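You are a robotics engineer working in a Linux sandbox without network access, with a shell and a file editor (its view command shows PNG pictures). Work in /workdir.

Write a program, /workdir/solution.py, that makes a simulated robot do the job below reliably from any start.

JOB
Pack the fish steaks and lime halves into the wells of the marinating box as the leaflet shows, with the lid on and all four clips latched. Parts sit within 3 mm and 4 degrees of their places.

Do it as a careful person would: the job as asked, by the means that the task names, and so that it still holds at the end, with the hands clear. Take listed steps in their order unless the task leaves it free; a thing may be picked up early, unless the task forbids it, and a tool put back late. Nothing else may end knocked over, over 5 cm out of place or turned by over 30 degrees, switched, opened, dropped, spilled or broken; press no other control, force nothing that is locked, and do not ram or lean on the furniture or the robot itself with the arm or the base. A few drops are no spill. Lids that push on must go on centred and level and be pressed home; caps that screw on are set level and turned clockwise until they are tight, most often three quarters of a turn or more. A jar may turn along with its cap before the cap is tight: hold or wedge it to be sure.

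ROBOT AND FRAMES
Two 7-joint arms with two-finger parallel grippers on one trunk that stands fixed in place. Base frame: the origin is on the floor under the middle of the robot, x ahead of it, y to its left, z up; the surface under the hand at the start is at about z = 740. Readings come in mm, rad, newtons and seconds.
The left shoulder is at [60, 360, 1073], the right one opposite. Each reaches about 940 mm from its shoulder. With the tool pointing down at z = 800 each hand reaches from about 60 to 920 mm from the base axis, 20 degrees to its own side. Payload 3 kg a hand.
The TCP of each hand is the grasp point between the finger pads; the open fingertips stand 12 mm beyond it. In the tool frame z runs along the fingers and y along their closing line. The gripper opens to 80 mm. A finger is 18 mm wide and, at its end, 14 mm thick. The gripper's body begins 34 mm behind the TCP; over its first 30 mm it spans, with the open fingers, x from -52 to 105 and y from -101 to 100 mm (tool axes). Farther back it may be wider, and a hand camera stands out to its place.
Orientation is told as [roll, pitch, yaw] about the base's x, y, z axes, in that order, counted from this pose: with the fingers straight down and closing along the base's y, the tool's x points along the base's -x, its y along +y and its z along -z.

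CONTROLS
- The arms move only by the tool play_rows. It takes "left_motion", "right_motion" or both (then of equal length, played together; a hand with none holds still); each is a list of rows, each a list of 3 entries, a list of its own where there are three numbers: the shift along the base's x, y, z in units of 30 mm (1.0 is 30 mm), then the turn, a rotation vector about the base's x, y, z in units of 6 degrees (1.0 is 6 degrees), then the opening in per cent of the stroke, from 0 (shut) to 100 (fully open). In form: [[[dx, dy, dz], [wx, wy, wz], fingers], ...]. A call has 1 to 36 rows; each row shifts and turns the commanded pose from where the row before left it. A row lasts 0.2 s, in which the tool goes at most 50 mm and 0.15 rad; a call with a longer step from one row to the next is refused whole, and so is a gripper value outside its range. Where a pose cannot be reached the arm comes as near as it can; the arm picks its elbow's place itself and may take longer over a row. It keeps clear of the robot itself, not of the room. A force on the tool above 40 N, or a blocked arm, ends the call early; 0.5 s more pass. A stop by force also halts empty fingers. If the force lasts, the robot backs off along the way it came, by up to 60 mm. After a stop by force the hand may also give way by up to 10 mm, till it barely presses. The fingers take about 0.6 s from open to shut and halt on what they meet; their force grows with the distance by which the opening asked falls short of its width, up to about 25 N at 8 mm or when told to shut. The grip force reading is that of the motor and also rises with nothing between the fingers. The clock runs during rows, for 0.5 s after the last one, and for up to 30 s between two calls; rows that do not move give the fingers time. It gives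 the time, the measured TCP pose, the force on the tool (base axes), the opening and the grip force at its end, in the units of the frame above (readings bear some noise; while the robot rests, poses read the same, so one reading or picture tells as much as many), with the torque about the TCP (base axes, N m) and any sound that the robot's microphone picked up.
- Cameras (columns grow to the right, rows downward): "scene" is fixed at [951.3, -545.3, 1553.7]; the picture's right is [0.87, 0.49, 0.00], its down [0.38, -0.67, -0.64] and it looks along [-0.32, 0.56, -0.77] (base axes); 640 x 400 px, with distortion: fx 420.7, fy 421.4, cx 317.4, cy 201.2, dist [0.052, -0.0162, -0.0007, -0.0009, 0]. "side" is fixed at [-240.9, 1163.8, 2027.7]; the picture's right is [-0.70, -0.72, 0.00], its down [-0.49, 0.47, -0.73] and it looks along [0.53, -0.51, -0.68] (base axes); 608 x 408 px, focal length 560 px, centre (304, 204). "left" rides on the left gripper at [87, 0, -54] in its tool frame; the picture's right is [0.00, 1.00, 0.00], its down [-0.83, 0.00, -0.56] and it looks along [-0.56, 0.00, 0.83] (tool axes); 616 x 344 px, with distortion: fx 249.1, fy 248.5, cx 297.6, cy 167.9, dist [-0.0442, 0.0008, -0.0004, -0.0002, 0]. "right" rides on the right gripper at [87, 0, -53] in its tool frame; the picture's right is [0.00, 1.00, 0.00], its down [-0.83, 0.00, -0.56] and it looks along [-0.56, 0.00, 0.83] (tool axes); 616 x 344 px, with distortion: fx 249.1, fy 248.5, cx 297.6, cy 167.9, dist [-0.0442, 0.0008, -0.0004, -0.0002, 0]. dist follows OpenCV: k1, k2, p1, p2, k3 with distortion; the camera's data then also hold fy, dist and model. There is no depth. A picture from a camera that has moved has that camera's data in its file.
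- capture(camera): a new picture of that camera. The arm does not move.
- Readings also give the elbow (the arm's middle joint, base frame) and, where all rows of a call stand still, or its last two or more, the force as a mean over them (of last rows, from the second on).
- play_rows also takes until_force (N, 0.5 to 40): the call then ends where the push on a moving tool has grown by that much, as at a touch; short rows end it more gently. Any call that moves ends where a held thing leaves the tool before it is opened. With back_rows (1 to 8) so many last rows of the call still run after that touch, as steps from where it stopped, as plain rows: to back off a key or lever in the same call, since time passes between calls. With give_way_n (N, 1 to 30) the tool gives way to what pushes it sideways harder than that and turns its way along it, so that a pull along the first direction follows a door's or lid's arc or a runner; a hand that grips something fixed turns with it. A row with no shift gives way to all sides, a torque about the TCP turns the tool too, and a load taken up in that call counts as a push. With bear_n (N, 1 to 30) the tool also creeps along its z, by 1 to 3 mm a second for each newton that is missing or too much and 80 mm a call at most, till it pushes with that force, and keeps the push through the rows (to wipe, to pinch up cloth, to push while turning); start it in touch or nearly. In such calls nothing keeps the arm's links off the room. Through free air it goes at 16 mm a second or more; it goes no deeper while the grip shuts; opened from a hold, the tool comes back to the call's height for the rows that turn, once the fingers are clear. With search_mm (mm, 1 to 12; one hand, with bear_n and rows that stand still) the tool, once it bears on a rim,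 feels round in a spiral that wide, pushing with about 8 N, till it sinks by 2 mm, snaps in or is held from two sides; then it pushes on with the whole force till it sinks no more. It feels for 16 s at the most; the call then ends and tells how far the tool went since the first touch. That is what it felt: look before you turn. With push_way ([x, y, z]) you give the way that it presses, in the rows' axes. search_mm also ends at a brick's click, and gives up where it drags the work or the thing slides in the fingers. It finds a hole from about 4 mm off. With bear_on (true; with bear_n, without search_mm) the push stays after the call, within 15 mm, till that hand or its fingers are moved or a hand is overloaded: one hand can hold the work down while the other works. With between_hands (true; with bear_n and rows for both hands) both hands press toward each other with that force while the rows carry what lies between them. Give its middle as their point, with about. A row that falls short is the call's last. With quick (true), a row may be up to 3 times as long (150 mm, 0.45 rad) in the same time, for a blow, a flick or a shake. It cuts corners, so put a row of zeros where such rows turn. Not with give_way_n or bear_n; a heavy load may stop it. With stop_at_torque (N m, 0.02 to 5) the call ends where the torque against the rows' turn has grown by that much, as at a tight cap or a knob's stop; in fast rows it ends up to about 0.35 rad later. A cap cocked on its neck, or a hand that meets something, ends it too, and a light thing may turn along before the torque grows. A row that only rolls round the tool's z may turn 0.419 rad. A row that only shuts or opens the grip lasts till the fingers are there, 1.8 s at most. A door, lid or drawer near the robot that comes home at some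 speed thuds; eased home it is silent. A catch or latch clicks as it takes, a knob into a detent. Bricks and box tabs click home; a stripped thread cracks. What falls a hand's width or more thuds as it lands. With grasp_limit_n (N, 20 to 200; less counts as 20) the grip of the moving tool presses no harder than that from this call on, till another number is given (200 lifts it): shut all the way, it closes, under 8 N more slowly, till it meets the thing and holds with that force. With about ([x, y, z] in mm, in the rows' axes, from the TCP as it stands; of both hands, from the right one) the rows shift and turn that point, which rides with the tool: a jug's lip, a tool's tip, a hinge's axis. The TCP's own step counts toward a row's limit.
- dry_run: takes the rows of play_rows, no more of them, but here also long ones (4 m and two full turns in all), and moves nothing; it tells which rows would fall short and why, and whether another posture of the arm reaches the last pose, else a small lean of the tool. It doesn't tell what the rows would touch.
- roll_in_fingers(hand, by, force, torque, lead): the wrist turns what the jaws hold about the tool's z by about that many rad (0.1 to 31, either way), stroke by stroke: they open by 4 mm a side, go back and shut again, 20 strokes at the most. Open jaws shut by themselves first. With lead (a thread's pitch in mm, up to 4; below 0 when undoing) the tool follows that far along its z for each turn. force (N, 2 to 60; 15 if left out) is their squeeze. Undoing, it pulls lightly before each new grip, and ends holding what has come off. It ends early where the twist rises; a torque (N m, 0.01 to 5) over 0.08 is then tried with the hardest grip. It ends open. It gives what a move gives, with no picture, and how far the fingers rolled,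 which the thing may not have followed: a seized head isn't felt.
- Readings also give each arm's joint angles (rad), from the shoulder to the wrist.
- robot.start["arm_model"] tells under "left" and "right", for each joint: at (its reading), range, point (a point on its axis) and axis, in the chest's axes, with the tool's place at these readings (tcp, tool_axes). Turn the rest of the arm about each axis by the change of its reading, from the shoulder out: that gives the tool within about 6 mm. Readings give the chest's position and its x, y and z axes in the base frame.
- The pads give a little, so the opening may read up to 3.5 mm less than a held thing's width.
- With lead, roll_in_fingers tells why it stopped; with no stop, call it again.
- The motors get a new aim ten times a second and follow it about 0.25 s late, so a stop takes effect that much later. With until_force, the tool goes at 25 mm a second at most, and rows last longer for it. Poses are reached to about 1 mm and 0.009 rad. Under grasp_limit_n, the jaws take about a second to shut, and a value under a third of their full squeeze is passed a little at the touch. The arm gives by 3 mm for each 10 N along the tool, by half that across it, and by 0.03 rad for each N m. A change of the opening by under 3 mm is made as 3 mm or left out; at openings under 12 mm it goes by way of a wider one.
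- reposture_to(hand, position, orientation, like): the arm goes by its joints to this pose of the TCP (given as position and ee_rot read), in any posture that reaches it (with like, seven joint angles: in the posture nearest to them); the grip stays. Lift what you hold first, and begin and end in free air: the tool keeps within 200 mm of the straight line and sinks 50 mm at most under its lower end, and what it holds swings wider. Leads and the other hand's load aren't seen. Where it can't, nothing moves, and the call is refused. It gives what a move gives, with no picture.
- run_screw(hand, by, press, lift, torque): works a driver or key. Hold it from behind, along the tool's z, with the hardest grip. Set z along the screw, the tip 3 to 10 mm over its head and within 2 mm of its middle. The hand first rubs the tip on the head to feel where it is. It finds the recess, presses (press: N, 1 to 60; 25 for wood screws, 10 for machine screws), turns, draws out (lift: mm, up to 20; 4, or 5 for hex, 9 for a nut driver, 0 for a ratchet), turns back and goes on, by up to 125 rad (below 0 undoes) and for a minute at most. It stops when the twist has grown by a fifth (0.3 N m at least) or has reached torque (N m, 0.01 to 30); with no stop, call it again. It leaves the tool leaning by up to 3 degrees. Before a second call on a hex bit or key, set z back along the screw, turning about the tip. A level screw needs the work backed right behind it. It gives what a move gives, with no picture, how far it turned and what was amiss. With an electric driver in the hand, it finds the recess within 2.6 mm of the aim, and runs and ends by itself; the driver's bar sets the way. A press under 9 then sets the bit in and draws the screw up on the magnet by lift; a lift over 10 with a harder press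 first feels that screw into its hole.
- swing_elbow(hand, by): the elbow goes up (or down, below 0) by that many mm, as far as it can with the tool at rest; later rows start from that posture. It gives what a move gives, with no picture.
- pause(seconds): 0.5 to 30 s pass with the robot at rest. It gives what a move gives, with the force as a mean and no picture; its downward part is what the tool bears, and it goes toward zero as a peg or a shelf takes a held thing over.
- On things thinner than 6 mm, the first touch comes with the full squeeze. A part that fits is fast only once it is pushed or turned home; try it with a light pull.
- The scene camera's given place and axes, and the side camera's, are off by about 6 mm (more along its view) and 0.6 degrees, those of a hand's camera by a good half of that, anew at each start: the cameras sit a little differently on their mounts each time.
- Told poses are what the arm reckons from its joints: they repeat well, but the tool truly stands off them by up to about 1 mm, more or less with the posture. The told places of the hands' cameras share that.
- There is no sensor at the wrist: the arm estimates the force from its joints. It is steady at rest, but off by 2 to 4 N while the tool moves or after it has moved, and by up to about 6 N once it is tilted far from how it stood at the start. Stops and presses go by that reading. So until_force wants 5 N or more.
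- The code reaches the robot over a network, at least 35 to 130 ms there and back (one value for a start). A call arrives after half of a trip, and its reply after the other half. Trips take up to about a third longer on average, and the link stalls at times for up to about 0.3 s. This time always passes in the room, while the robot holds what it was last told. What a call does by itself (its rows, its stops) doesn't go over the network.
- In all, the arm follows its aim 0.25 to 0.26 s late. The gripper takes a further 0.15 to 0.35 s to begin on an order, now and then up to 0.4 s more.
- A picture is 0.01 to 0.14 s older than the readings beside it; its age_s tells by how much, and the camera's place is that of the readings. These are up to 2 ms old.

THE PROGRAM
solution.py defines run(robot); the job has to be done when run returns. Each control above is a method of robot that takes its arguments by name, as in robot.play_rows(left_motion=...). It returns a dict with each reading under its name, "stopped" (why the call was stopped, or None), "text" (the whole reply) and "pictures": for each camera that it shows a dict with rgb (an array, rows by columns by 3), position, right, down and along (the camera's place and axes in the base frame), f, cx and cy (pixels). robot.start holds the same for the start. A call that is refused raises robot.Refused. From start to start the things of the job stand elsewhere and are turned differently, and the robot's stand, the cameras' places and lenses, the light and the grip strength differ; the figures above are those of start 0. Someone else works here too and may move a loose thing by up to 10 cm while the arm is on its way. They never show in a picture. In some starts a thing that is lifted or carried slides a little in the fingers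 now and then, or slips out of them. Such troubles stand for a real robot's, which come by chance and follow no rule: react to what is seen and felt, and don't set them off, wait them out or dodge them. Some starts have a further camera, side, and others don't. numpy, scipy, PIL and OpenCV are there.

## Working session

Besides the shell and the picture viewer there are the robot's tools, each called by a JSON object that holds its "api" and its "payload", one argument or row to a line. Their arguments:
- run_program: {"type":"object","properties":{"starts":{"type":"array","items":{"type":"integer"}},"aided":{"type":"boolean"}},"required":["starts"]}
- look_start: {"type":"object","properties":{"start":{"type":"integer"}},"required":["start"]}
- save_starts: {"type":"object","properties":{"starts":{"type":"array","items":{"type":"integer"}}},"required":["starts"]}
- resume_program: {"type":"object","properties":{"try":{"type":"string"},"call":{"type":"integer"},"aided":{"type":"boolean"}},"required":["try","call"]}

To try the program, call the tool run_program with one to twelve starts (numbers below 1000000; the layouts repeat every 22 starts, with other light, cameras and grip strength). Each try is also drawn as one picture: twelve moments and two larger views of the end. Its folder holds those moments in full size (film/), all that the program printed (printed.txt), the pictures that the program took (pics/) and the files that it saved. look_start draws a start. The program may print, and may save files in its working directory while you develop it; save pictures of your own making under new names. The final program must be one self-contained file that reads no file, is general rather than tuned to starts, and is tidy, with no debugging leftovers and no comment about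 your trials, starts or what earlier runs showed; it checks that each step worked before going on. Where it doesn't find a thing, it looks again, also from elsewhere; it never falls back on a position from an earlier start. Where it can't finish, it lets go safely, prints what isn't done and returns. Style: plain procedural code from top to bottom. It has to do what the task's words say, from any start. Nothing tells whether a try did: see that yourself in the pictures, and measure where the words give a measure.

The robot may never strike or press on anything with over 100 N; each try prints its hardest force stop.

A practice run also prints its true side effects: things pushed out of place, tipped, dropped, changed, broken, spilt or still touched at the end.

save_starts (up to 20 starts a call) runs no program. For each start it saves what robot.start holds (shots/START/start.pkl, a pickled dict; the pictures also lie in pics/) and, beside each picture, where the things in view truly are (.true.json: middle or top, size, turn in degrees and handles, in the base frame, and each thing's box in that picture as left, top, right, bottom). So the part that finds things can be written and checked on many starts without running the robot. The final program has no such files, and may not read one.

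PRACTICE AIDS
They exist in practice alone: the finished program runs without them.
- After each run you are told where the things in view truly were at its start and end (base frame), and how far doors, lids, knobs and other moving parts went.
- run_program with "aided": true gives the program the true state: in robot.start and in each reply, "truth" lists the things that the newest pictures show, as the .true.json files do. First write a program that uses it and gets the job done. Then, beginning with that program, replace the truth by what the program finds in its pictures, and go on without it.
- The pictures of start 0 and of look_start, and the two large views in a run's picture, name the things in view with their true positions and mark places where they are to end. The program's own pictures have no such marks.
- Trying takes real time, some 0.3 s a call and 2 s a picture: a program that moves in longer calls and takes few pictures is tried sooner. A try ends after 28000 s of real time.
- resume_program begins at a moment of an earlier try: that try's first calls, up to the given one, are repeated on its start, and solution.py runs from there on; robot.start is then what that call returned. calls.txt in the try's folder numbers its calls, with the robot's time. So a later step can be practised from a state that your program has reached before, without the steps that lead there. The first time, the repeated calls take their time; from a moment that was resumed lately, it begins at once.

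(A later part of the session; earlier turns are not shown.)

```bash
cd /workdir && ls && cat mk.sh && wc -l src/*.py && cat src/a_geometry.py
```

```text
acc.py
bench.py
chk.py
col.py
dev.py
drops.py
e1.py
e10.py
e11.py
e12.py
e13.py
e2.py
e3.py
e4.py
e5.py
e6.py
e7.py
e8.py
e9.py
ed.py
ex1.py
ex2.py
ex3.py
ex4.py
ex5.py
ex6.py
exlib.py
extra.py
fall.py
inj.py
lay.py
lg.sh
mk.sh
mkres.py
mont.py
off.py
p1.py
pics
pq.py
res.py
runs
shots
sm.py
solution.py
sq.py
src
src_bak28
src_bak36
src_v1
st.py
start0
t1.py
t10.py
t11.py
t12.py
t13.py
t14.py
t15.py
t16.py
t17.py
t18.py
t2.py
t3.py
t4.py
t5.py
t6.py
t7.py
t8.py
t9.py
tmp
tr.py
vis.py
x1.py
x2.py
x3.py
#!/bin/sh
cd /workdir
if [ "$1" = final ]; then cat src/*.py > solution.py; else cat src/*.py dev.py $1 > solution.py; fi
python3 -c "import ast;ast.parse(open('/workdir/solution.py').read())" && wc -l solution.py
  150 src/a_geometry.py
  380 src/b_vision.py
  217 src/c_motion.py
  167 src/d_seeing.py
  609 src/e_job.py
 1523 total
"""Pack the marinating box in the leaflet's order: four steaks, the deck, two lime halves,
four more steaks, the lid, the four clips.

The left hand does the packing; the right hand fetches steaks that the left cannot reach.
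Things are found with the hand cameras, by colour first and then by fitting their edges.

A pose is [x, y, z, yaw, tilt about x, tilt about y] in mm and degrees. A thing's origin is the
middle of its underside and its x runs along its length. A hand's origin is its TCP, with z up
along the fingers, y along the closing line and x pointing away from the camera.
"""
import itertools

import cv2
import numpy as np
from scipy.optimize import minimize
from scipy.spatial.transform import Rotation

TABLE = 740.0
BOX_FLOOR, DECK_SEAT, DECK_FLOOR, LID_SEAT, RIM = 6.0, 32.0, 36.0, 60.0, 66.0  # heights in the box
RIM_HALF = np.array([126.5, 91.5])
WELLS = [(73.0, 43.0), (73.0, -43.0), (-73.0, 43.0), (-73.0, -43.0)]
LIME_WELLS = [(0.0, 55.0), (0.0, -55.0)]
CLIPS = [(0, 133.0), (180, 133.0), (90, 98.0), (270, 98.0)]  # bearing and distance of each hinge
HINGE_HEIGHT, CLIP_OPEN, CLIP_WIDTH = 33.0, 70.0, 32.0
PLATES = ("deck", "lid")

RANDOM = np.random.default_rng(0)
STATE = {}  # the robot, its last reply, and each hand's aim, opening and camera calibration
THINGS = []  # one dict for each thing: kind, pose, packed


# ---------------------------------------------------------------- geometry

def make_pose(x, y, z, yaw=0.0, tilt=(0.0, 0.0)):
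    return np.array([x, y, z, yaw, *tilt], float)


def unit(degrees):
    return np.array([np.cos(np.radians(degrees)), np.sin(np.radians(degrees))])


def bearing(vector):
    return np.degrees(np.arctan2(vector[1], vector[0]))


def wrap(degrees, period=360.0):
    return (degrees + period / 2) % period - period / 2


def apart(a, b):
    return np.hypot(a[0] - b[0], a[1] - b[1])


def raised(pose, by):
    return pose + make_pose(0, 0, by)


def same_way_round(pose, other):
    return make_pose(*pose[:3], other[3] + wrap(pose[3] - other[3], 180), pose[4:])


def lean(toward, degrees):
    """The tilt that leans a top toward the given bearing."""
    return degrees * unit(toward + 90)


def slope_of(pose):
    return np.hypot(*pose[4:])


def rotation(vector):
    return cv2.Rodrigues(np.radians(np.array(vector, float)))[0]


def turn_of(matrix):
    return np.degrees(cv2.Rodrigues(np.ascontiguousarray(matrix))[0].ravel())


def frame(pose):
    matrix = np.eye(4)
    matrix[:3, :3] = rotation([pose[4], pose[5], 0]) @ rotation([0, 0, pose[3]])
    matrix[:3, 3] = pose[:3]
    return matrix


def pose_of(matrix, yaw_near=0.0):
    up = matrix[:3, 2]
    tilt = lean(bearing(up), np.degrees(np.arctan2(np.hypot(up[0], up[1]), up[2])))
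    yaw = bearing(rotation([*-tilt, 0]) @ matrix[:3, 0])
    return make_pose(*matrix[:3, 3], yaw_near + wrap(yaw - yaw_near), tilt)


def compose(outer, inner):
    return pose_of(frame(outer) @ frame(inner), outer[3] + inner[3])


def inverse(pose):
    return pose_of(np.linalg.inv(frame(pose)), -pose[3])


def to_world(pose, points):
    return np.asarray(points, float) @ frame(pose)[:3, :3].T + pose[:3]


def to_local(pose, points):
    return (np.asarray(points, float) - pose[:3]) @ frame(pose)[:3, :3]


def at_height(points, z):
    return np.concatenate([points, np.full(points.shape[:-1] + (1,), float(z))], -1)


def oval(a, b, count, middle=(0, 0), power=2.0):
    """Points round an oval, and their outward normals; a power under 2 makes it more pointed."""
    circle = unit((np.arange(count) + 0.5) * 360 / count).T
    points = circle / np.linalg.norm(circle, power, axis=1, keepdims=True) * (a, b) + middle
    normals = circle / (a, b)
    return points, normals / np.linalg.norm(normals, axis=1, keepdims=True)


def rectangle(a, b, corner, spacing):
    """Points along a rectangle's sides, short of its corners, and their outward normals."""
    points, normals = [], []
    for angle, out, half in ((0, a, b), (90, b, a), (180, a, b), (270, b, a)):
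        for along in np.linspace(corner - half, half - corner, int(2 * half / spacing)):
            points.append(out * unit(angle) + along * unit(angle + 90))
            normals.append(unit(angle))
    return np.array(points), np.array(normals)


def clip_point(clip, angle, along, out=0.0, across=0.0):
    """A point on a clip that stands open by angle, in the box's frame."""
    side, distance = clip
    cos, sin = unit(angle)
    flat = (distance + along * sin + out * cos) * unit(side) + across * unit(side + 90)
    return np.array([*flat, HINGE_HEIGHT + along * cos - out * sin])


def things_of(kind, packed=None):
    return [t for t in THINGS if t["kind"] == kind and packed in (None, t["packed"])]


def the(kind):
    return things_of(kind)[0]


def box_parts():
    return [t for t in THINGS if t["packed"] or t["kind"] == "box"]
```

```bash
cd /workdir && cat src/b_vision.py
```

```text
# ---------------------------------------------------------------- what things look like

PALE, FLESH, BLUE, ZEST = range(4)  # what falls off across an edge


def edge_rows(outline, shade, levels, hole=False):
    """Edge samples: three points, a normal, the side that shows and the shade.

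    levels holds (growth, height) pairs of the outline. The camera sees the outermost of them,
    or the innermost where the outline is that of a hole.
    """
    points, normals = outline
    levels = (levels * 3)[:3]
    choices = [at_height(points + growth * normals, z) for growth, z in levels]
    outward = at_height(-normals if hole else normals, 0)
    return np.hstack(choices + [outward, np.full((len(points), 1), shade)])


def band_rows(outline, shade, width, heights):
    """Both edges of a narrow band along an outline."""
    return np.vstack([edge_rows(outline, shade, [(side * width / 2, z) for z in heights], side < 0)
                      for side in (1, -1)])


EDGES = {
    "box": np.vstack([band_rows(rectangle(*RIM_HALF, 14, 5), PALE, 2.6, [RIM - 0.4])]
                     + [band_rows(oval(44, 31, 44, well), PALE, 2.8, [10]) for well in WELLS]),
    "deck": np.vstack([edge_rows(rectangle(123.5, 88.5, 14, 6), PALE, [(0, 3.5), (0, 1)])]
                      + [band_rows(oval(44, 30.5, 44, well), PALE, 3, [9.7]) for well in WELLS]),
    "lid": np.vstack([band_rows(rectangle(122, 87, 12, 5), BLUE, 3, [0, 6]),
                      edge_rows(oval(14, 14, 32), BLUE, [(0, 31), (0, 10)])]),
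    "steak": edge_rows(oval(36.5, 23.1, 64, power=1.87), FLESH, [(0, 15.2), (-1.5, 17.3)]),
    "lime": np.vstack([band_rows(oval(16, 16, 40), PALE, 1.8, [20]),
                       edge_rows(oval(17.7, 17.7, 40), ZEST, [(0, 19.5)])]),
}
SHAPE_SLACK = {"steak": 3.0, "lime": 1.0}  # pixels by which natural things stray from their outlines


def in_oval(x, y, a, b):
    return (x / a) ** 2 + (y / b) ** 2 < 1


def in_rectangle(x, y, a, b):
    return (abs(x) < a) & (abs(y) < b)


def pattern(kind, x, y):
    """A thing seen from above: (height, colour, where it shows, where it does not)."""
    if kind == "steak":
        return [(18, "flesh", in_oval(x, y, 36, 22), in_oval(x, y, 49, 35) & ~in_oval(x, y, 40, 26))]
    if kind == "lime":
        return [(20, "pulp", in_oval(x, y, 16, 16), in_oval(x, y, 30, 30) & ~in_oval(x, y, 21, 21))]
    if kind == "upturned lime":
        return [(3, "peel", in_oval(x, y, 16, 16), in_oval(x, y, 30, 30) & ~in_oval(x, y, 20, 20))]
    if kind == "deck":
        wells = in_oval(abs(x) - WELLS[0][0], abs(y) - WELLS[0][1], 41, 28)
        plate = in_rectangle(x, y, 123, 88) & ~wells
        return [(6, "marinade", wells, plate), (4, "white", plate, in_rectangle(x, y, 135, 100) & ~plate)]
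    if kind == "lid":
        seal = in_rectangle(x, y, 124.5, 89.5) & ~in_rectangle(x, y, 119.5, 84.5)
        knob = in_oval(x, y, 14, 14)
        return [(3, "blue", seal, in_rectangle(x, y, 135, 100) & ~seal),
                (21, "blue", knob, in_oval(x, y, 40, 40) & ~knob)]
    if kind == "box":
        inside = in_rectangle(x, y, *RIM_HALF)
        around = in_rectangle(x, y, *(RIM_HALF + 15)) & ~inside
        clips = in_rectangle(abs(x) - 158, y, 13, 15) | in_rectangle(x, abs(y) - 123, 15, 13)
        return [(RIM, "warm", inside, around), (45, "blue", clips, in_rectangle(x, y, 185, 150) & ~clips)]
    sheet = in_rectangle(x - 20, y, 20, 210)
    return [(0, "white", sheet, in_rectangle(x + 15, y, 15, 210)),
            (0, "table", in_rectangle(x - 5, y, 35, 260) & ~sheet, sheet)]


PATTERN_RADIUS = {"steak": 50, "lime": 31, "upturned lime": 31, "deck": 170, "lid": 170, "box": 240, "leaflet": 265}


# ---------------------------------------------------------------- pictures

def table_gain(pictures):
    """Channel gains that bring the green table top to a standard colour."""
    pixels = np.vstack([cv2.blur(p["rgb"].astype(np.float32), (7, 7))[::3, ::3].reshape(-1, 3)
                        for p in pictures]) + 0.5
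    red, blue = np.log(pixels[:, ::2] / pixels[:, 1:2]).T
    green = (abs(red + blue + 0.45) < 0.16) & (abs(red - blue) < 0.5) & (pixels[:, 1] > 35)
    return (np.array([0.8, 1.0, 0.82]) / np.median(pixels[green if green.any() else ...], 0)).astype(np.float32)


def develop(view):
    """Add the colour masks and the edge shades to a view."""
    if "shades" in view:
        return view
    rgb = cv2.GaussianBlur(view["rgb"] * STATE["gain"][view["hand"]], (0, 0), 0.8)
    r, g, b = rgb.transpose(2, 0, 1)
    red, blue = np.log((r + 0.02) / (g + 0.02)), np.log((b + 0.02) / (g + 0.02))
    view["masks"] = {
        "flesh": (red > 0.13) & (red < 0.5) & (blue > -0.62) & (g > 0.25),
        "skin": (abs(red + 0.03) < 0.07) & (abs(blue + 0.03) < 0.09) & (g > 0.2) & (g < 1.2),
        "pulp": (red > -0.12) & (red < 0.08) & (blue < -0.36) & (g > 0.45),
        "peel": (red < -0.12) & (blue < -0.5),
        "marinade": red > 0.45,
        "white": (abs(red) < 0.1) & (abs(blue + 0.09) < 0.12) & (g > 0.85),
        "blue": blue - red > 0.25,
        "warm": (red > 0.12) | ((red > -0.06) & (g > 0.9)),
        "table": (abs(red + 0.23) < 0.11) & (abs(blue + 0.2) < 0.1),
    }
    flesh = cv2.morphologyEx(np.clip(np.minimum(r - g, g - 0.5 * r), -0.03, None), cv2.MORPH_OPEN,
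                             cv2.getStructuringElement(cv2.MORPH_ELLIPSE, (5, 5)))
    view["shades"] = np.dstack([b, 3 * flesh, b - r, g - 1.15 * b])
    view["tints"] = np.dstack([np.log(g + 0.02), 2 * red, blue])
    view["open"] = open_area(view)
    return view


def camera_of(view):
    """The camera's true place, and its axes as rows: right, down, along."""
    mount = STATE["mount"][view["hand"]]
    axes = np.array([view["right"], view["down"], view["along"]])
    return view["position"] + mount[:3] @ axes, rotation(mount[3:]) @ axes


def project(view, points):
    """Pixels of points; points far off the camera's axis land outside of the picture."""
    place, axes = camera_of(view)
    seen = (points - place) @ axes.T
    depth = np.maximum(seen[..., 2], 1.0)
    x, y = np.clip(seen[..., 0] / depth, -1.8, 1.8), np.clip(seen[..., 1] / depth, -1.5, 1.5)
    k1, k2, p1, p2, k3 = view.get("dist", np.zeros(5))
    r2 = x * x + y * y
    radial = 1 + r2 * (k1 + r2 * (k2 + r2 * k3))
    u = x * radial + 2 * p1 * x * y + p2 * (r2 + 2 * x * x)
    v = y * radial + p1 * (r2 + 2 * y * y) + 2 * p2 * x * y
    return np.stack([u * view["f"] + view["cx"], v * view.get("fy", view["f"]) + view["cy"]], -1)


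def sample(image, pixels):
    return cv2.remap(image.astype(np.float32, copy=False), pixels.astype(np.float32), None, cv2.INTER_LINEAR)


def open_area(view):
    """The part of a picture that is clear of its border and of the fingers."""
    area = np.zeros(view["rgb"].shape[:2], np.float32)
    area[4:-4, 4:-4] = 1
    for side in (1, -1):
        corners = [(x, side * (view["opening"] / 2 + y), z) for x in (-11, 11)
                   for y, z in ((1, -10), (16, -10), (1, 9), (14, 34), (32, 34))]
        pixels = project(view, to_world(view["hand_pose"], corners))
        cv2.fillConvexPoly(area, cv2.convexHull(pixels.astype(np.int32)), 0)
    return area


def visible(view, points):
    """Whether points are in the picture, and not hidden by the fingers, the box's walls or the leaflet."""
    shown = sample(develop(view)["open"], project(view, points)) > 0.99
    for box in things_of("box"):
        local, eye = to_local(box["pose"], points), to_local(box["pose"], camera_of(view)[0])
        up = np.clip((RIM - 2 - local[..., 2:]) / np.maximum(eye[2] - local[..., 2:], 1), 0, 1)
        inside = [(abs((local + share * up * (eye - local))[..., :2]) < RIM_HALF).all(-1)
                  for share in (0, 0.5, 1)]
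        shown &= (inside[0] == inside[1]) & (inside[0] == inside[2])
    for leaflet in things_of("leaflet"):
        local, eye = to_local(leaflet["pose"], points), to_local(leaflet["pose"], camera_of(view)[0])
        behind = np.maximum(local @ (1, 0, -0.5), 0)
        crossing = local[..., 1] + (eye[1] - local[..., 1]) * behind / (behind + abs(eye @ (1, 0, -0.5)))
        shown &= (behind == 0) | (abs(crossing) > 210)
    return shown


def colour_map(views, colour, points):
    """For each point: 1 where the views show that colour, -1 where they show another, else 0."""
    votes, count = 0.0, 0.0
    for view in views:
        shown = visible(view, points)
        votes = votes + shown * (2 * sample(develop(view)["masks"][colour], project(view, points)) - 1)
        count = count + shown
    return (votes / np.maximum(count, 1)).astype(np.float32)


def spot(kind, views, around, radius, count=1):
    """Rough poses, standing at the height of around, where the views match a kind's pattern.

    Gives (score, pose) pairs, the best first; a score of 1 is a perfect match in full view.
    """
    size = PATTERN_RADIUS[kind]
    cell = 3.0 if radius + size > 320 else 2.0
    half, reach = int(size / cell), int(radius / cell)
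    grid = np.moveaxis(np.mgrid[-half - reach:half + reach + 1, -half - reach:half + reach + 1], 0, -1) * cell
    patch = grid[reach:reach + 2 * half + 1, reach:reach + 2 * half + 1]
    maps = [colour_map(views, colour, at_height(grid + around[:2], around[2] + height))
            for height, colour, _, _ in pattern(kind, *np.zeros((2, 1)))]
    best, best_yaw = np.full((2, 2 * reach + 1, 2 * reach + 1), -1.0)
    yaws = {"lime": [0], "steak": range(0, 180, 10), "leaflet": range(-30, 31, 2)}.get(kind, range(0, 180, 2))
    for yaw in yaws:
        score = 0.0
        for seen, (_, _, yes, no) in zip(maps, pattern(kind, patch @ unit(yaw), patch @ unit(yaw + 90))):
            weights = (yes / yes.sum() - no / no.sum()) / (2 * len(maps))
            score = score + cv2.matchTemplate(seen, weights.astype(np.float32), cv2.TM_CCORR)
        best_yaw[score > best] = yaw
        best = np.maximum(best, score)
    places = grid[half:-half, half:-half] + around[:2]
    found = []
    for _ in range(count):
        peak = np.unravel_index(best.argmax(), best.shape)
        found.append((best[peak], make_pose(*places[peak], around[2], best_yaw[peak])))
        best[np.linalg.norm(places - places[peak], axis=-1) < 0.88 * size] = -1
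    return found


def surface(kind):
    """A thing's sides: (colour, points that show it and points beside them that do not, normals)."""
    size = PATTERN_RADIUS[kind]
    scatter = RANDOM.uniform(-size, size, (40000, 2))
    sides = [(colour, at_height(np.array([scatter[yes][:50], scatter[no][:50]]), height), [(0, 0, 1)] * 50)
             for height, colour, yes, no in pattern(kind, *scatter.T)]
    if kind == "steak":
        outline, normals = oval(37, 23.5, 28)
        sides += [("flesh", sides[0][1] * (1, 1, 0), [(0, 0, -1)] * 50)]
        sides += [("skin", np.array([at_height(outline, z) for z in heights]), at_height(normals, 0))
                  for heights in ((5, -4), (13, 22))]
    return sides


def likeness(sides, views, poses):
    """How well the views match a thing with these sides at each of many poses, 1 at best."""
    turns = (Rotation.from_rotvec(at_height(poses[:, 4:], 0), degrees=True)
             * Rotation.from_euler("z", poses[:, 3:4], degrees=True)).inv().as_matrix()
    votes, area = 0.0, 1.0
    for view, (colour, points, normals) in itertools.product(views, sides):
        yes, no = [colour_map([view], colour, half @ turns + poses[:, None, :3]) for half in points]
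        sight = camera_of(view)[0] - poses[:, None, :3]
        facing = np.maximum((normals @ turns * sight).sum(-1) / np.linalg.norm(sight, axis=-1), 0)
        votes = votes + (facing * (yes - no) * abs(yes * no)).sum(1)
        area = area + (facing * (1 + abs(yes * no))).sum(1)
    return votes / area


def spot_fallen(kind, views, around, radius):
    """The score and the pose, at any height and tilt, at which the views best match a kind of thing."""
    sides, steepest = surface(kind), {"steak": 105, "lime": 60, "upturned lime": 10}.get(kind, 34)
    spread = make_pose(radius, radius, 40, 90, (steepest, steepest))
    poses = make_pose(*around[:2], TABLE + 38) + RANDOM.uniform(-spread, spread, (12000, 6))
    reach = np.repeat([1, 130 / PATTERN_RADIUS[kind]], 3)
    for keep in (200, 150, 100, 75, 50, 30, 20, 10, 5, 2, 1, 1):
        poses = poses[slope_of(poses.T) < steepest]
        scores = likeness(sides, views, poses) - (kind == "lime") * slope_of(poses.T) / 700
        best = poses[np.argsort(-scores)[:keep]]
        poses = np.vstack([best, best.repeat(1200 // keep, 0) + RANDOM.normal(0, keep ** 0.35, (1200, 6)) * reach])
    return scores.max(), best[0]


# ---------------------------------------------------------------- fitting edges

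def edge_profiles(view, thing, span):
    """How the shade falls off across each visible edge sample, span pixels to either side.

    Gives the samples in the thing's frame, their pixels, their normals in the picture, the
    steps along those normals and the fall at each step.
    """
    rows, pose = EDGES[thing["kind"]], thing["pose"]
    choices, outward, shade = rows[:, :9].reshape(-1, 3, 3), rows[:, 9:12], rows[:, 12].astype(int)
    pixels = project(view, to_world(pose, choices))
    along = project(view, to_world(pose, choices[:, 0] + 0.1 * np.cross([0, 0, 1], outward))) - pixels[:, 0]
    normals = along[:, ::-1] * (-1, 1) / np.maximum(np.linalg.norm(along, axis=1, keepdims=True), 1e-9)
    each = np.arange(len(rows))
    outermost = each, np.einsum("nkj,nj->nk", pixels, normals).argmax(1)
    points, pixels = choices[outermost], pixels[outermost]
    steps = np.arange(-span - 1.5, span + 1.6, 0.5)
    lines = [pixels[:, None] + normals[:, None] * steps[:, None] + aside * normals[:, None, ::-1] * (1, -1)
             for aside in (-1.5, 0, 1.5)]
    shades = np.mean([sample(develop(view)["shades"], line)[each, :, shade] for line in lines], 0)
    fall = (shades[:, :-4] - shades[:, 4:]) * (sample(view["open"], lines[1][:, 2:-2]) > 0)
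    keep = visible(view, to_world(pose, points)[None])[0]
    return points[keep], pixels[keep], normals[keep], steps[2:-2], fall[keep]


def snap_to_edges(thing, views):
    """Give a thing the nearby place and yaw at which its edges are the most distinct."""
    size = abs(EDGES[thing["kind"]][:, 0]).max()
    units = [make_pose(0.6, 0, 0), make_pose(0, 0.6, 0), make_pose(0, 0, 0, 60 / size)]
    shifts = np.mgrid[-12:13, -12:13, -8:9].reshape(3, -1).T
    votes = np.zeros(len(shifts))
    for view in views:
        points, pixels, normals, steps, fall = edge_profiles(view, thing, 30)
        slopes = [((project(view, to_world(thing["pose"] + step, points)) - pixels) * normals).sum(1)
                  for step in units]
        for slope, profile in zip(np.transpose(slopes), np.tanh(fall / 0.2)):
            votes += np.interp(shifts @ slope, steps, profile, 0, 0)
    if votes.any():
        thing["pose"] += shifts[votes.argmax()] @ units


def match_edges(view, thing, span):
    """For each visible edge sample: its point, its normal, the pixel found and whether it is distinct."""
    points, pixels, normals, steps, fall = edge_profiles(view, thing, span)
    before, here, after, steps = fall[:, :-2], fall[:, 1:-1], fall[:, 2:], steps[1:-1]
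    merit = np.sqrt(np.maximum(here, 0)) * (here >= before) * (here > after) * (1 - 0.5 * (steps / span) ** 2)
    peak = np.arange(len(points)), merit.argmax(1)
    bend = np.minimum(before[peak] - 2 * here[peak] + after[peak], -1e-6)
    offset = steps[peak[1]] + np.clip(0.25 * (before[peak] - after[peak]) / bend, -0.5, 0.5)
    return points, normals, pixels + normals * offset[:, None], (here[peak] > 0.04) & (merit[peak] > 0)


def fit(things, views, freedom, spans=(5, 4, 3, 2.5, 2.5), mount_freedom=0.0):
    """Move the things, and the camera on its mount, till their edges lie on those in the views.

    freedom tells how far each number of a pose may be expected to move. Gives for each thing
    the share of its visible edge that matches, and the share of its edge that is visible.
    """
    unknowns = [thing["pose"] for thing in things] + [STATE["mount"][views[0]["hand"]]]
    scale = np.concatenate([freedom] * len(things) + [mount_freedom * np.array([4, 4, 4, 0.4, 0.4, 0.4])])
    moved = np.zeros(len(scale))
    pairs = list(itertools.product(things, views))
    slack = SHAPE_SLACK.get(things[0]["kind"], 0)
    for span in np.add(spans, slack):
        matches = [match_edges(view, thing, span) for thing, view in pairs]
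        distinct = np.concatenate([match[3] for match in matches])
        misfit = edge_misfit(pairs, matches)
        slopes = np.zeros((len(misfit), len(scale)))
        for k in np.flatnonzero(scale):
            unknowns[k // 6][k % 6] += 0.01
            slopes[:, k] = (edge_misfit(pairs, matches) - misfit) / 0.01 * scale[k]
            unknowns[k // 6][k % 6] -= 0.01
        step = np.zeros(len(scale))
        for width in slack + span / np.array([2, 3, 4, 4]):
            weights = 0.5 * distinct / (1 + ((misfit + slopes @ step) / width) ** 2) ** 2
            step = -np.linalg.solve(slopes.T * weights @ slopes + np.eye(len(scale)),
                                    slopes.T * weights @ misfit + moved)
        moved += step
        for unknown, change in zip(unknowns, (step * scale).reshape(-1, 6)):
            unknown += change
    good = distinct & (abs(edge_misfit(pairs, matches)) < 1.2 + slack / 3)
    owner = np.concatenate([np.full(len(match[0]), k // len(views)) for k, match in enumerate(matches)])
    counts = np.bincount(owner, minlength=len(things))
    return [(good[owner == k].sum() / max(counts[k], 1), counts[k] / len(EDGES[thing["kind"]]))
            for k, thing in enumerate(things)]


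def edge_misfit(pairs, matches):
    return np.concatenate([((project(view, to_world(thing["pose"], points)) - found) * normals).sum(1)
                           for (thing, view), (points, normals, found, _) in zip(pairs, matches)])


# ---------------------------------------------------------------- knowing a piece of food again

FACES = {"steak": (33, 20, 17.8), "lime": (16.5, 16.5, 20)}  # half length, half width and height


def marks_of(view, kind, pose):
    """The fine pattern on the top of a piece of food, and where it shows without glare."""
    a, b, top = FACES[kind]
    grid = np.moveaxis(np.mgrid[-a:a:0.8, -b:b:0.8], 0, -1)
    pixels = project(view, to_world(pose, at_height(grid, top)))
    tints = sample(develop(view)["tints"], pixels)
    face = in_oval(grid[..., 0], grid[..., 1], a, b)
    glare = np.clip((tints[..., 0] - np.median(tints[face, 0]) - 0.3) / 0.2, 0, 1)
    shown = (face * sample(view["open"], pixels) * (1 - cv2.dilate(glare, np.ones((5, 5)))))[..., None]
    blurred = cv2.GaussianBlur(np.dstack([tints * shown, shown]), (0, 0), 5)
    return np.tanh((tints - blurred[..., :3] / (blurred[..., 3:] + 1e-3)) / 0.06), shown


def match_marks(thing, marks, view, freedom):
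    """Move a piece of food till its known marks lie on those in the view. Tells whether they do."""
    free = np.eye(6)[freedom > 0]

    def mismatch(change):
        seen, shown = marks_of(view, thing["kind"], thing["pose"] + change @ free)
        weights = shown * marks[1]
        power = np.sqrt((weights * seen ** 2).sum() * (weights * marks[0] ** 2).sum())
        return 0.002 * ((change / (free @ freedom)) ** 2).sum() - (weights * seen * marks[0]).sum() / (power + 20)

    shifts = itertools.product(*[range(-6, 7, 2) if k < 3 else [0] for k in np.flatnonzero(freedom)])
    starts = sorted(np.array(list(shifts)), key=mismatch)[:4]
    simplex = np.vstack([np.zeros(len(free)), np.eye(len(free))])
    best = min((minimize(mismatch, start, method="Nelder-Mead",
                         options={"initial_simplex": start + simplex, "xatol": 0.05, "fatol": 0.001})
                for start in starts), key=lambda result: result.fun)
    if best.fun < -0.45:
        thing["pose"] = thing["pose"] + best.x @ free
    return best.fun < -0.45
```

```bash
cd /workdir && cat src/c_motion.py src/d_seeing.py
```

```text
# ---------------------------------------------------------------- moving

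YAW_MIDDLE = {"left": -47.0, "right": 47.0}  # of the wrist's range, counted from the arm's bearing
PARKED = {"left": make_pose(540, 690, 990), "right": make_pose(560, -640, 990)}
HAND_PARTS = [(-22, 22, 102, 34), (-33, 33, 102, 58), (22, 53, 16, 43), (-117, -22, 16, 46),
              (-92, 92, 92, 110)]  # from x, to x, half width and underside
HAND_CORNERS = [(x, y, under) for *ends, half, under in HAND_PARTS for x in ends for y in (-half, half)]


class Trouble(Exception):
    """A step did not work."""


def reading(hand, name):
    return np.array(STATE["reply"][f"{hand}_{name}"], float)


def twist_of(hand, pose):
    """How far the wrist is turned from the middle of its range."""
    return pose[3] - bearing(pose[:3] - STATE["shoulder"][hand]) - YAW_MIDDLE[hand]


def turned_into_range(hand, pose):
    return pose + make_pose(0, 0, 0, wrap(twist_of(hand, pose)) - twist_of(hand, pose))


def hand_pose(hand):
    roll, pitch, yaw = np.degrees(reading(hand, "ee_rot"))
    matrix = frame(make_pose(*reading(hand, "position"), yaw))
    matrix[:3, :3] = matrix[:3, :3] @ rotation([0, pitch, 0]) @ rotation([roll, 0, 0])
    return turned_into_range(hand, pose_of(matrix))


def steps_along(path, shift, turn):
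    """Poses along a path, at most shift mm and turn degrees apart."""
    steps = [path[0]]
    for start, end in zip(path, path[1:]):
        lengths = np.linalg.norm((end - start).reshape(2, 3), axis=1) / (shift, turn)
        steps += list(np.linspace(start, end, int(lengths.max()) + 2)[1:])
    return steps


def rows_of(hand, steps):
    return [[((b - a)[:3] / 30).tolist(), (turn_of(frame(b)[:3, :3] @ frame(a)[:3, :3].T) / 6).tolist(),
             float(STATE["opening"][hand] / 0.8)] for a, b in zip(steps, steps[1:])]


def play(hand, path, pace=35, rest=1, **options):
    """Move along a path at pace mm a row. Tells whether the hand went through without a stop."""
    rows = rows_of(hand, steps_along([STATE["aim"][hand], *path] + path[-1:] * rest, pace, 8))
    for first in range(0, len(rows), 36):
        reply = STATE["robot"].play_rows(**{hand + "_motion": rows[first:first + 36]}, **options)
        STATE["reply"] = reply
        if reply["stopped"]:
            break
    astray = reply["stopped"] or abs(hand_pose(hand) - path[-1]).max() > 12
    STATE["aim"][hand] = hand_pose(hand) if astray else path[-1]
    return not reply["stopped"]


def move(hand, path, pace=35, **options):
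    if not play(hand, path, pace, **options):
        raise Trouble(f"the {hand} hand was stopped on its way: {STATE['reply']['stopped']}")


def fall_short(hand, goal):
    STATE["beyond"].append(turned_into_range(hand, goal))
    raise Trouble(f"the {hand} arm falls short of its aim")


def trim(hand, goal):
    """Go straight to a pose in free air, and take out what the hand still stands off it."""
    goal = turned_into_range(hand, goal)
    for allowed in (0.5, 0.5, 1, 2.5):
        STATE["aim"][hand] = hand_pose(hand)
        if abs(hand_pose(hand) - goal).max() < allowed:
            return
        move(hand, [goal], 10)
    fall_short(hand, goal)


def fingers(hand, opening):
    STATE["opening"][hand] = opening
    play(hand, [STATE["aim"][hand]], rest=4)


def rise(hand, pace=20):
    aim = STATE["aim"][hand]
    move(hand, [raised(aim, max(cruise_height() - aim[2], 0))], pace)


def cruise_height():
    return TABLE + RIM + (58 if things_of("lid", packed=True) else 38)


def fly(hand, goal):
    """Go to a pose by a clear way. Tells whether the arm gets there."""
    path = route(hand, turned_into_range(hand, goal))
    if path is None:
        raise Trouble(f"the {hand} hand finds no clear way")
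    move(hand, path, 30 if STATE["held"] else 45, rest=2)
    return abs(hand_pose(hand) - path[-1]).max() < 12


def untwist(hand):
    """Give an arm its plain posture again, high over the table."""
    shoulder = STATE["shoulder"][hand]
    side = bearing(STATE["aim"][hand][:3] - shoulder)
    high = make_pose(*shoulder[:2] + 550 * unit(side), TABLE + 220, side + YAW_MIDDLE[hand])
    fly(hand, high)
    STATE["reply"] = STATE["robot"].reposture_to(
        hand=hand, position=high[:3].tolist(), orientation=np.radians([0, 0, high[3]]).tolist(),
        like=np.radians([-side, 10, 0, 125, 0, 45, YAW_MIDDLE[hand]]).tolist())
    STATE["aim"][hand] = hand_pose(hand)


def travel(hand, goal, opening=None):
    """Go to a pose with the other hand parked, and anew if the shoulder or the wrist has swung round."""
    other = "right" if hand == "left" else "left"
    if apart(STATE["aim"][other], PARKED[other]) > 30 and goal is not PARKED[hand]:
        travel(other, PARKED[other])
    if opening is not None:
        STATE["opening"][hand] = opening
    if fly(hand, goal) and (abs(reading(hand, "joint angles")[[2, 4]]) < (1.7, 2.0)).all():
        return
    untwist(hand)
    if not fly(hand, goal):
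        fall_short(hand, goal)


def park(hands):
    for hand in hands:
        travel(hand, PARKED[hand], 80)


# ---------------------------------------------------------------- what a hand can get at

def in_reach(hand, pose, spare=0.0):
    shoulder, up = STATE["shoulder"][hand], frame(pose)[:3, 2]
    flange = pose[:3] + 207 * up - shoulder
    along = flange @ up
    stretch = np.hypot(np.sqrt(flange @ flange - along ** 2) - 88, along)
    twist = pose[3] - bearing(flange) - YAW_MIDDLE[hand]
    return (stretch < 710 - spare and np.hypot(*flange[:2]) > 230 + spare and abs(twist) < 148 - spare
            and abs(pose[1] - shoulder[1]) < 570 - spare)


def missed_before(pose):
    return any((abs(pose - missed) < (20, 20, 80, 25, 4, 4)).all() for missed in STATE["beyond"])


def nearer_hand(pose):
    return "left" if pose[1] > -60 else "right"


def top_points(thing):
    """Points on the upper side of a thing."""
    kind = thing["kind"]
    if kind == "leaflet":
        points = [[(z / 2, y, z) for y in np.linspace(-215, 215, 22) for z in range(0, 271, 15)]]
    elif kind == "box":
        points = [at_height(rectangle(*RIM_HALF + 2, 0, 8)[0], RIM),
                  [clip_point(clip, angle, *point, across) for clip, angle in STATE["clips"].items()
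                   for point in ((12, 0), (26, 0), (40, -10), (40, 0), (40, 10)) for across in (-17, -6, 6, 17)]]
    elif kind in ("deck", "lid"):
        points = [at_height(rectangle(129 - k, 94 - k, 0, 14)[0], 9) for k in (0, 30, 60)] + [[(0, 0, 32)]]
    else:
        a, b, top = {"steak": (38, 24, 18), "lime": (18, 18, 20), "dish": (55, 55, 0)}[kind]
        points = [at_height(oval(a / k, b / k, 24 // k)[0], top) for k in (1, 3)]
    return to_world(thing["pose"], np.vstack(points))


def obstacles(but=()):
    """Points on all things but the given ones."""
    return np.vstack([np.zeros((1, 3))] + [top_points(t) for t in THINGS if not any(t is b for b in but)])


def clearance(pose, opening, points):
    """The least gap between the hand and the points, or between its body and the table."""
    x, y, z = to_local(pose, points).T
    gaps = [np.max([x0 - x, x - x1, abs(y) - half, under - z], 0) for x0, x1, half, under in HAND_PARTS]
    gaps += [np.max([abs(x) - 11, abs(y) - opening / 2 - 14 - (z + 12) / 4, -12 - z], 0)]
    return min(np.min(gaps), to_world(pose, HAND_CORNERS)[:, 2].min() - TABLE - 4)


def route(hand, goal):
    """Poses that lead up, across and down to the goal, in reach and clear of the leaflet."""
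    aim = STATE["aim"][hand]
    if abs(goal - aim)[[0, 1, 3, 4, 5]].max() < 12:
        return [goal]
    up, over = [raised(pose, max(cruise_height() - pose[2], 0)) for pose in (aim, goal)]
    leaflet = obstacles(but=[t for t in THINGS if t["kind"] != "leaflet"])
    for back in (0, 50, 100, 160):
        inward = [pose - make_pose(*back * unit(bearing(pose[:3] - STATE["shoulder"][hand]) / 2), 0)
                  for pose in (up, over)]
        steps = steps_along([up, *inward, over], 30, 12)
        gaps = [clearance(step, 80, leaflet) for step in steps]
        if min(gaps) >= min(30, gaps[0] - 1, gaps[-1] - 1) and all(in_reach(hand, step, -6) for step in steps):
            return [up, *inward, over, goal]
    return None


def choose(hand, options, but=(), margin=4.0):
    """The poses of the cheapest (cost, poses, opening) option at which the hand is in reach and touches nothing."""
    points, aim = obstacles(but), STATE["aim"][hand]
    ranked = []
    for cost, poses, opening in options:
        poses = [pose + turned_into_range(hand, poses[0]) - poses[0] for pose in poses]
        strain = abs(poses[0][3] - aim[3]) / 60 + (twist_of(hand, poses[0]) / 70) ** 2
        ranked.append((cost + strain, poses, opening))
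    for _, poses, opening in sorted(ranked, key=lambda option: option[0]):
        if all(in_reach(hand, pose) and not missed_before(pose) and clearance(pose, opening, points) > margin
               for pose in poses):
            return poses
    return None


# ---------------------------------------------------------------- finding things

COUNT = {"steak": 8, "lime": 2, "deck": 1, "lid": 1, "box": 1, "leaflet": 1}
STANDS_AT = {"steak": TABLE + 1, "lime": TABLE + 4}  # on the board or beside it, in the dish
LEAST_SCORE = {"steak": 0.62, "lime": 0.5, "deck": 0.45, "lid": 0.36, "box": 0.45, "leaflet": 0.4}
WORKPLACE = make_pose(600, 180, TABLE)
LOOKOUTS = {"left": [(400, 540), (680, 580), (680, 240), (400, 170)], "right": [(400, -180), (680, -180)]}
LYING = np.array([9, 9, 0, 9, 0, 0])  # how freely a fit may move each number of a pose
LEVEL = np.array([9, 9, 5, 9, 0, 0])
FREE = np.array([9, 9, 5, 9, 4, 4])


def look(hand):
    """A view from a hand's camera, whose place is reckoned from that of the hand."""
    picture, pose = STATE["robot"].capture(camera=hand)["pictures"][hand], hand_pose(hand)
    camera = STATE["camera"].setdefault(hand, to_local(pose, picture["position"]))
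    return dict(picture, hand=hand, hand_pose=pose, position=to_world(pose, camera), opening=reading(hand, "opening"))


def look_down_on(hand, pose, height, yaw=None):
    """A view from that height over a pose, as straight from above as the arm allows."""
    options = []
    for turn, slant in itertools.product(range(0, 360, 15), (0, 8, 16, 25, 35, 45)):
        side = STATE["aim"][hand][3] + turn
        back = height * np.tan(np.radians(slant)) * unit(side)
        camera = make_pose(*pose[:2] - back, pose[2] + height, side, lean(side, 25 - slant))
        cost = slant / 3 + (0 if yaw is None else abs(wrap(side - yaw)) / 3)
        options.append((cost, [compose(camera, make_pose(87, 0, -54))], 80))
    chosen = choose(hand, options, margin=12)
    if chosen is None:
        raise Trouble("the camera cannot be brought over a thing")
    travel(hand, chosen[0], None if STATE["held"] else 80)
    return look(hand)


def refine(thing, views, freedom=LYING):
    """Fit a thing's pose to the views, if they show it near there. Tells whether they do."""
    trial = dict(thing, pose=thing["pose"].copy())
    snap_to_edges(trial, views)
    (matched, shown), = fit([trial], views, freedom)
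    if thing["kind"] == "lime":
        trial["pose"][3] = thing["pose"][3]
    if matched < 0.35 or shown < 0.25:
        return False
    thing["pose"] = trial["pose"]
    return True


def in_box(pose):
    return any((abs(to_local(box["pose"], pose[:3])[:2]) < RIM_HALF).all() for box in things_of("box"))


def find(kind, views, around, radius):
    """Note the unpacked things of a kind that the views show around a place, and give them."""
    wanted = COUNT[kind] - len(things_of(kind, packed=True))
    around = make_pose(*around[:2], STANDS_AT.get(kind, TABLE))
    found = []
    for score, pose in spot(kind, views, around, radius, COUNT[kind] + 2):
        if len(found) == wanted or score < LEAST_SCORE[kind]:
            break
        thing = {"kind": kind, "pose": pose, "packed": False}
        if kind != "box" and in_box(pose):
            continue
        twins = [t for t in things_of(kind, packed=False) if COUNT[kind] == 1 or apart(t["pose"], pose) < 25]
        if twins:
            thing = twins[0]
            thing["pose"] = same_way_round(pose, thing["pose"])
        else:
            THINGS.append(thing)
        found.append(thing)
    return found


def forget(things):
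    THINGS[:] = [t for t in THINGS if not any(t is thing for thing in things)]


def survey():
    """Look over the whole table, each time from other places, and note all loose things anew."""
    views, round_ = [], next(STATE["surveys"])
    for hand in ("right", "left"):
        shift, yaw = 45 * min(round_, 1) * unit(130 * round_), 25 * np.sin(2 * round_)
        for place in LOOKOUTS[hand]:
            travel(hand, make_pose(*place + shift, 1045, yaw, lean(yaw, 16)), 80)
            views.append(look(hand))
        STATE["gain"].setdefault(hand, table_gain([view for view in views if view["hand"] == hand]))
    forget([t for t in THINGS if t["kind"] in GRIPS and not t["packed"]])
    for kind in ("leaflet", "box", "deck", "lid", "lime", "steak"):
        if kind in GRIPS or not things_of(kind):
            find(kind, views, WORKPLACE, 640)


def calibrate(hand, thing, heights):
    """Learn how the camera sits on its mount, from views of a thing from several sides."""
    middle = bearing(thing["pose"][:3] - STATE["shoulder"][hand]) + YAW_MIDDLE[hand]
    views = [look_down_on(hand, thing["pose"], height, middle + turn)
             for height, turn in zip(heights, np.linspace(130, -130, len(heights)))]
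    things = find(thing["kind"], views, thing["pose"], 150)
    if things and max(fit(things, views, LYING, (10, 8, 6, 4, 3, 2.5, 2.5), 1))[0] > 0.5:
        return True
    STATE["mount"][hand][:] = 0
    return False


def box_top():
    """What shows of the box from above: the lid or the deck once they are in, else the box itself."""
    return (things_of("box") + things_of("deck", packed=True) + things_of("lid", packed=True))[-1]


def shift_box(before, after):
    """Move the box and all in it as one of its parts has moved."""
    for thing in box_parts():
        thing["pose"] = compose(after, compose(inverse(before), thing["pose"]))


def check_box(view):
    """Bring the box's pose up to date. Tells whether the view shows it near where it was."""
    seen = dict(box_top())
    if not refine(seen, [view]):
        return False
    shift_box(box_top()["pose"], seen["pose"])
    return True


def measure_box():
    """Find the box anew from above, also where it has been moved."""
    part = (things_of("box") + things_of("lid", packed=True))[-1]
    for height in (280, 340, 400):
        view = look_down_on("left", the("box")["pose"], height)
        (score, pose), = spot(part["kind"], [view], part["pose"], 130)
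        if score > LEAST_SCORE[part["kind"]]:
            shift_box(part["pose"], same_way_round(pose, part["pose"]))
            if check_box(view):
                return
    raise Trouble("the box is not to be seen")


def hide(view, things):
    """Blank things out of a view."""
    for thing in things:
        pixels = project(view, np.vstack([top_points(thing), top_points(thing) - (0, 0, 12)]))
        cv2.fillConvexPoly(develop(view)["open"], cv2.convexHull(pixels.astype(np.int32)), 0)


def search(thing):
    """Look from several sides for a thing that has fallen or is gone from its place."""
    kind, hand = thing["kind"], nearer_hand(thing["pose"])
    forget([thing])
    height = 340 if kind in PLATES else 270
    views = [look_down_on(hand, make_pose(*thing["pose"][:2] + 90 * unit(side), TABLE), height)
             for side in range(0, 360, 90)]
    for view in views:
        hide(view, [t for t in things_of(kind) if not t["packed"] or t["pose"][2] > box_top()["pose"][2]])
    guises = [kind, "upturned lime"] if kind == "lime" else [kind]
    for radius, guise in itertools.product((75, 75, 130, 130, 200), guises):
        score, pose = spot_fallen(guise, views, thing["pose"], radius)
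        if kind == "steak" and frame(pose)[2, 2] < 0:
            pose = compose(pose, make_pose(0, 0, 18, 0, (180, 0)))
        if kind == "lime":
            pose[3] = bearing(pose[4:]) - 90
        found = dict(thing, pose=pose, packed=False, lost=False, upturned=guise != kind)
        if score > LEAST_SCORE[kind] - 0.08 and (guise != kind or slope_of(pose) > 35 or refine(found, views, FREE)):
            found["askew"] = guise != kind or abs(found["pose"][2] - TABLE - 1) > 3.5 or slope_of(found["pose"]) > 7
            return THINGS.append(found)
    survey()
```

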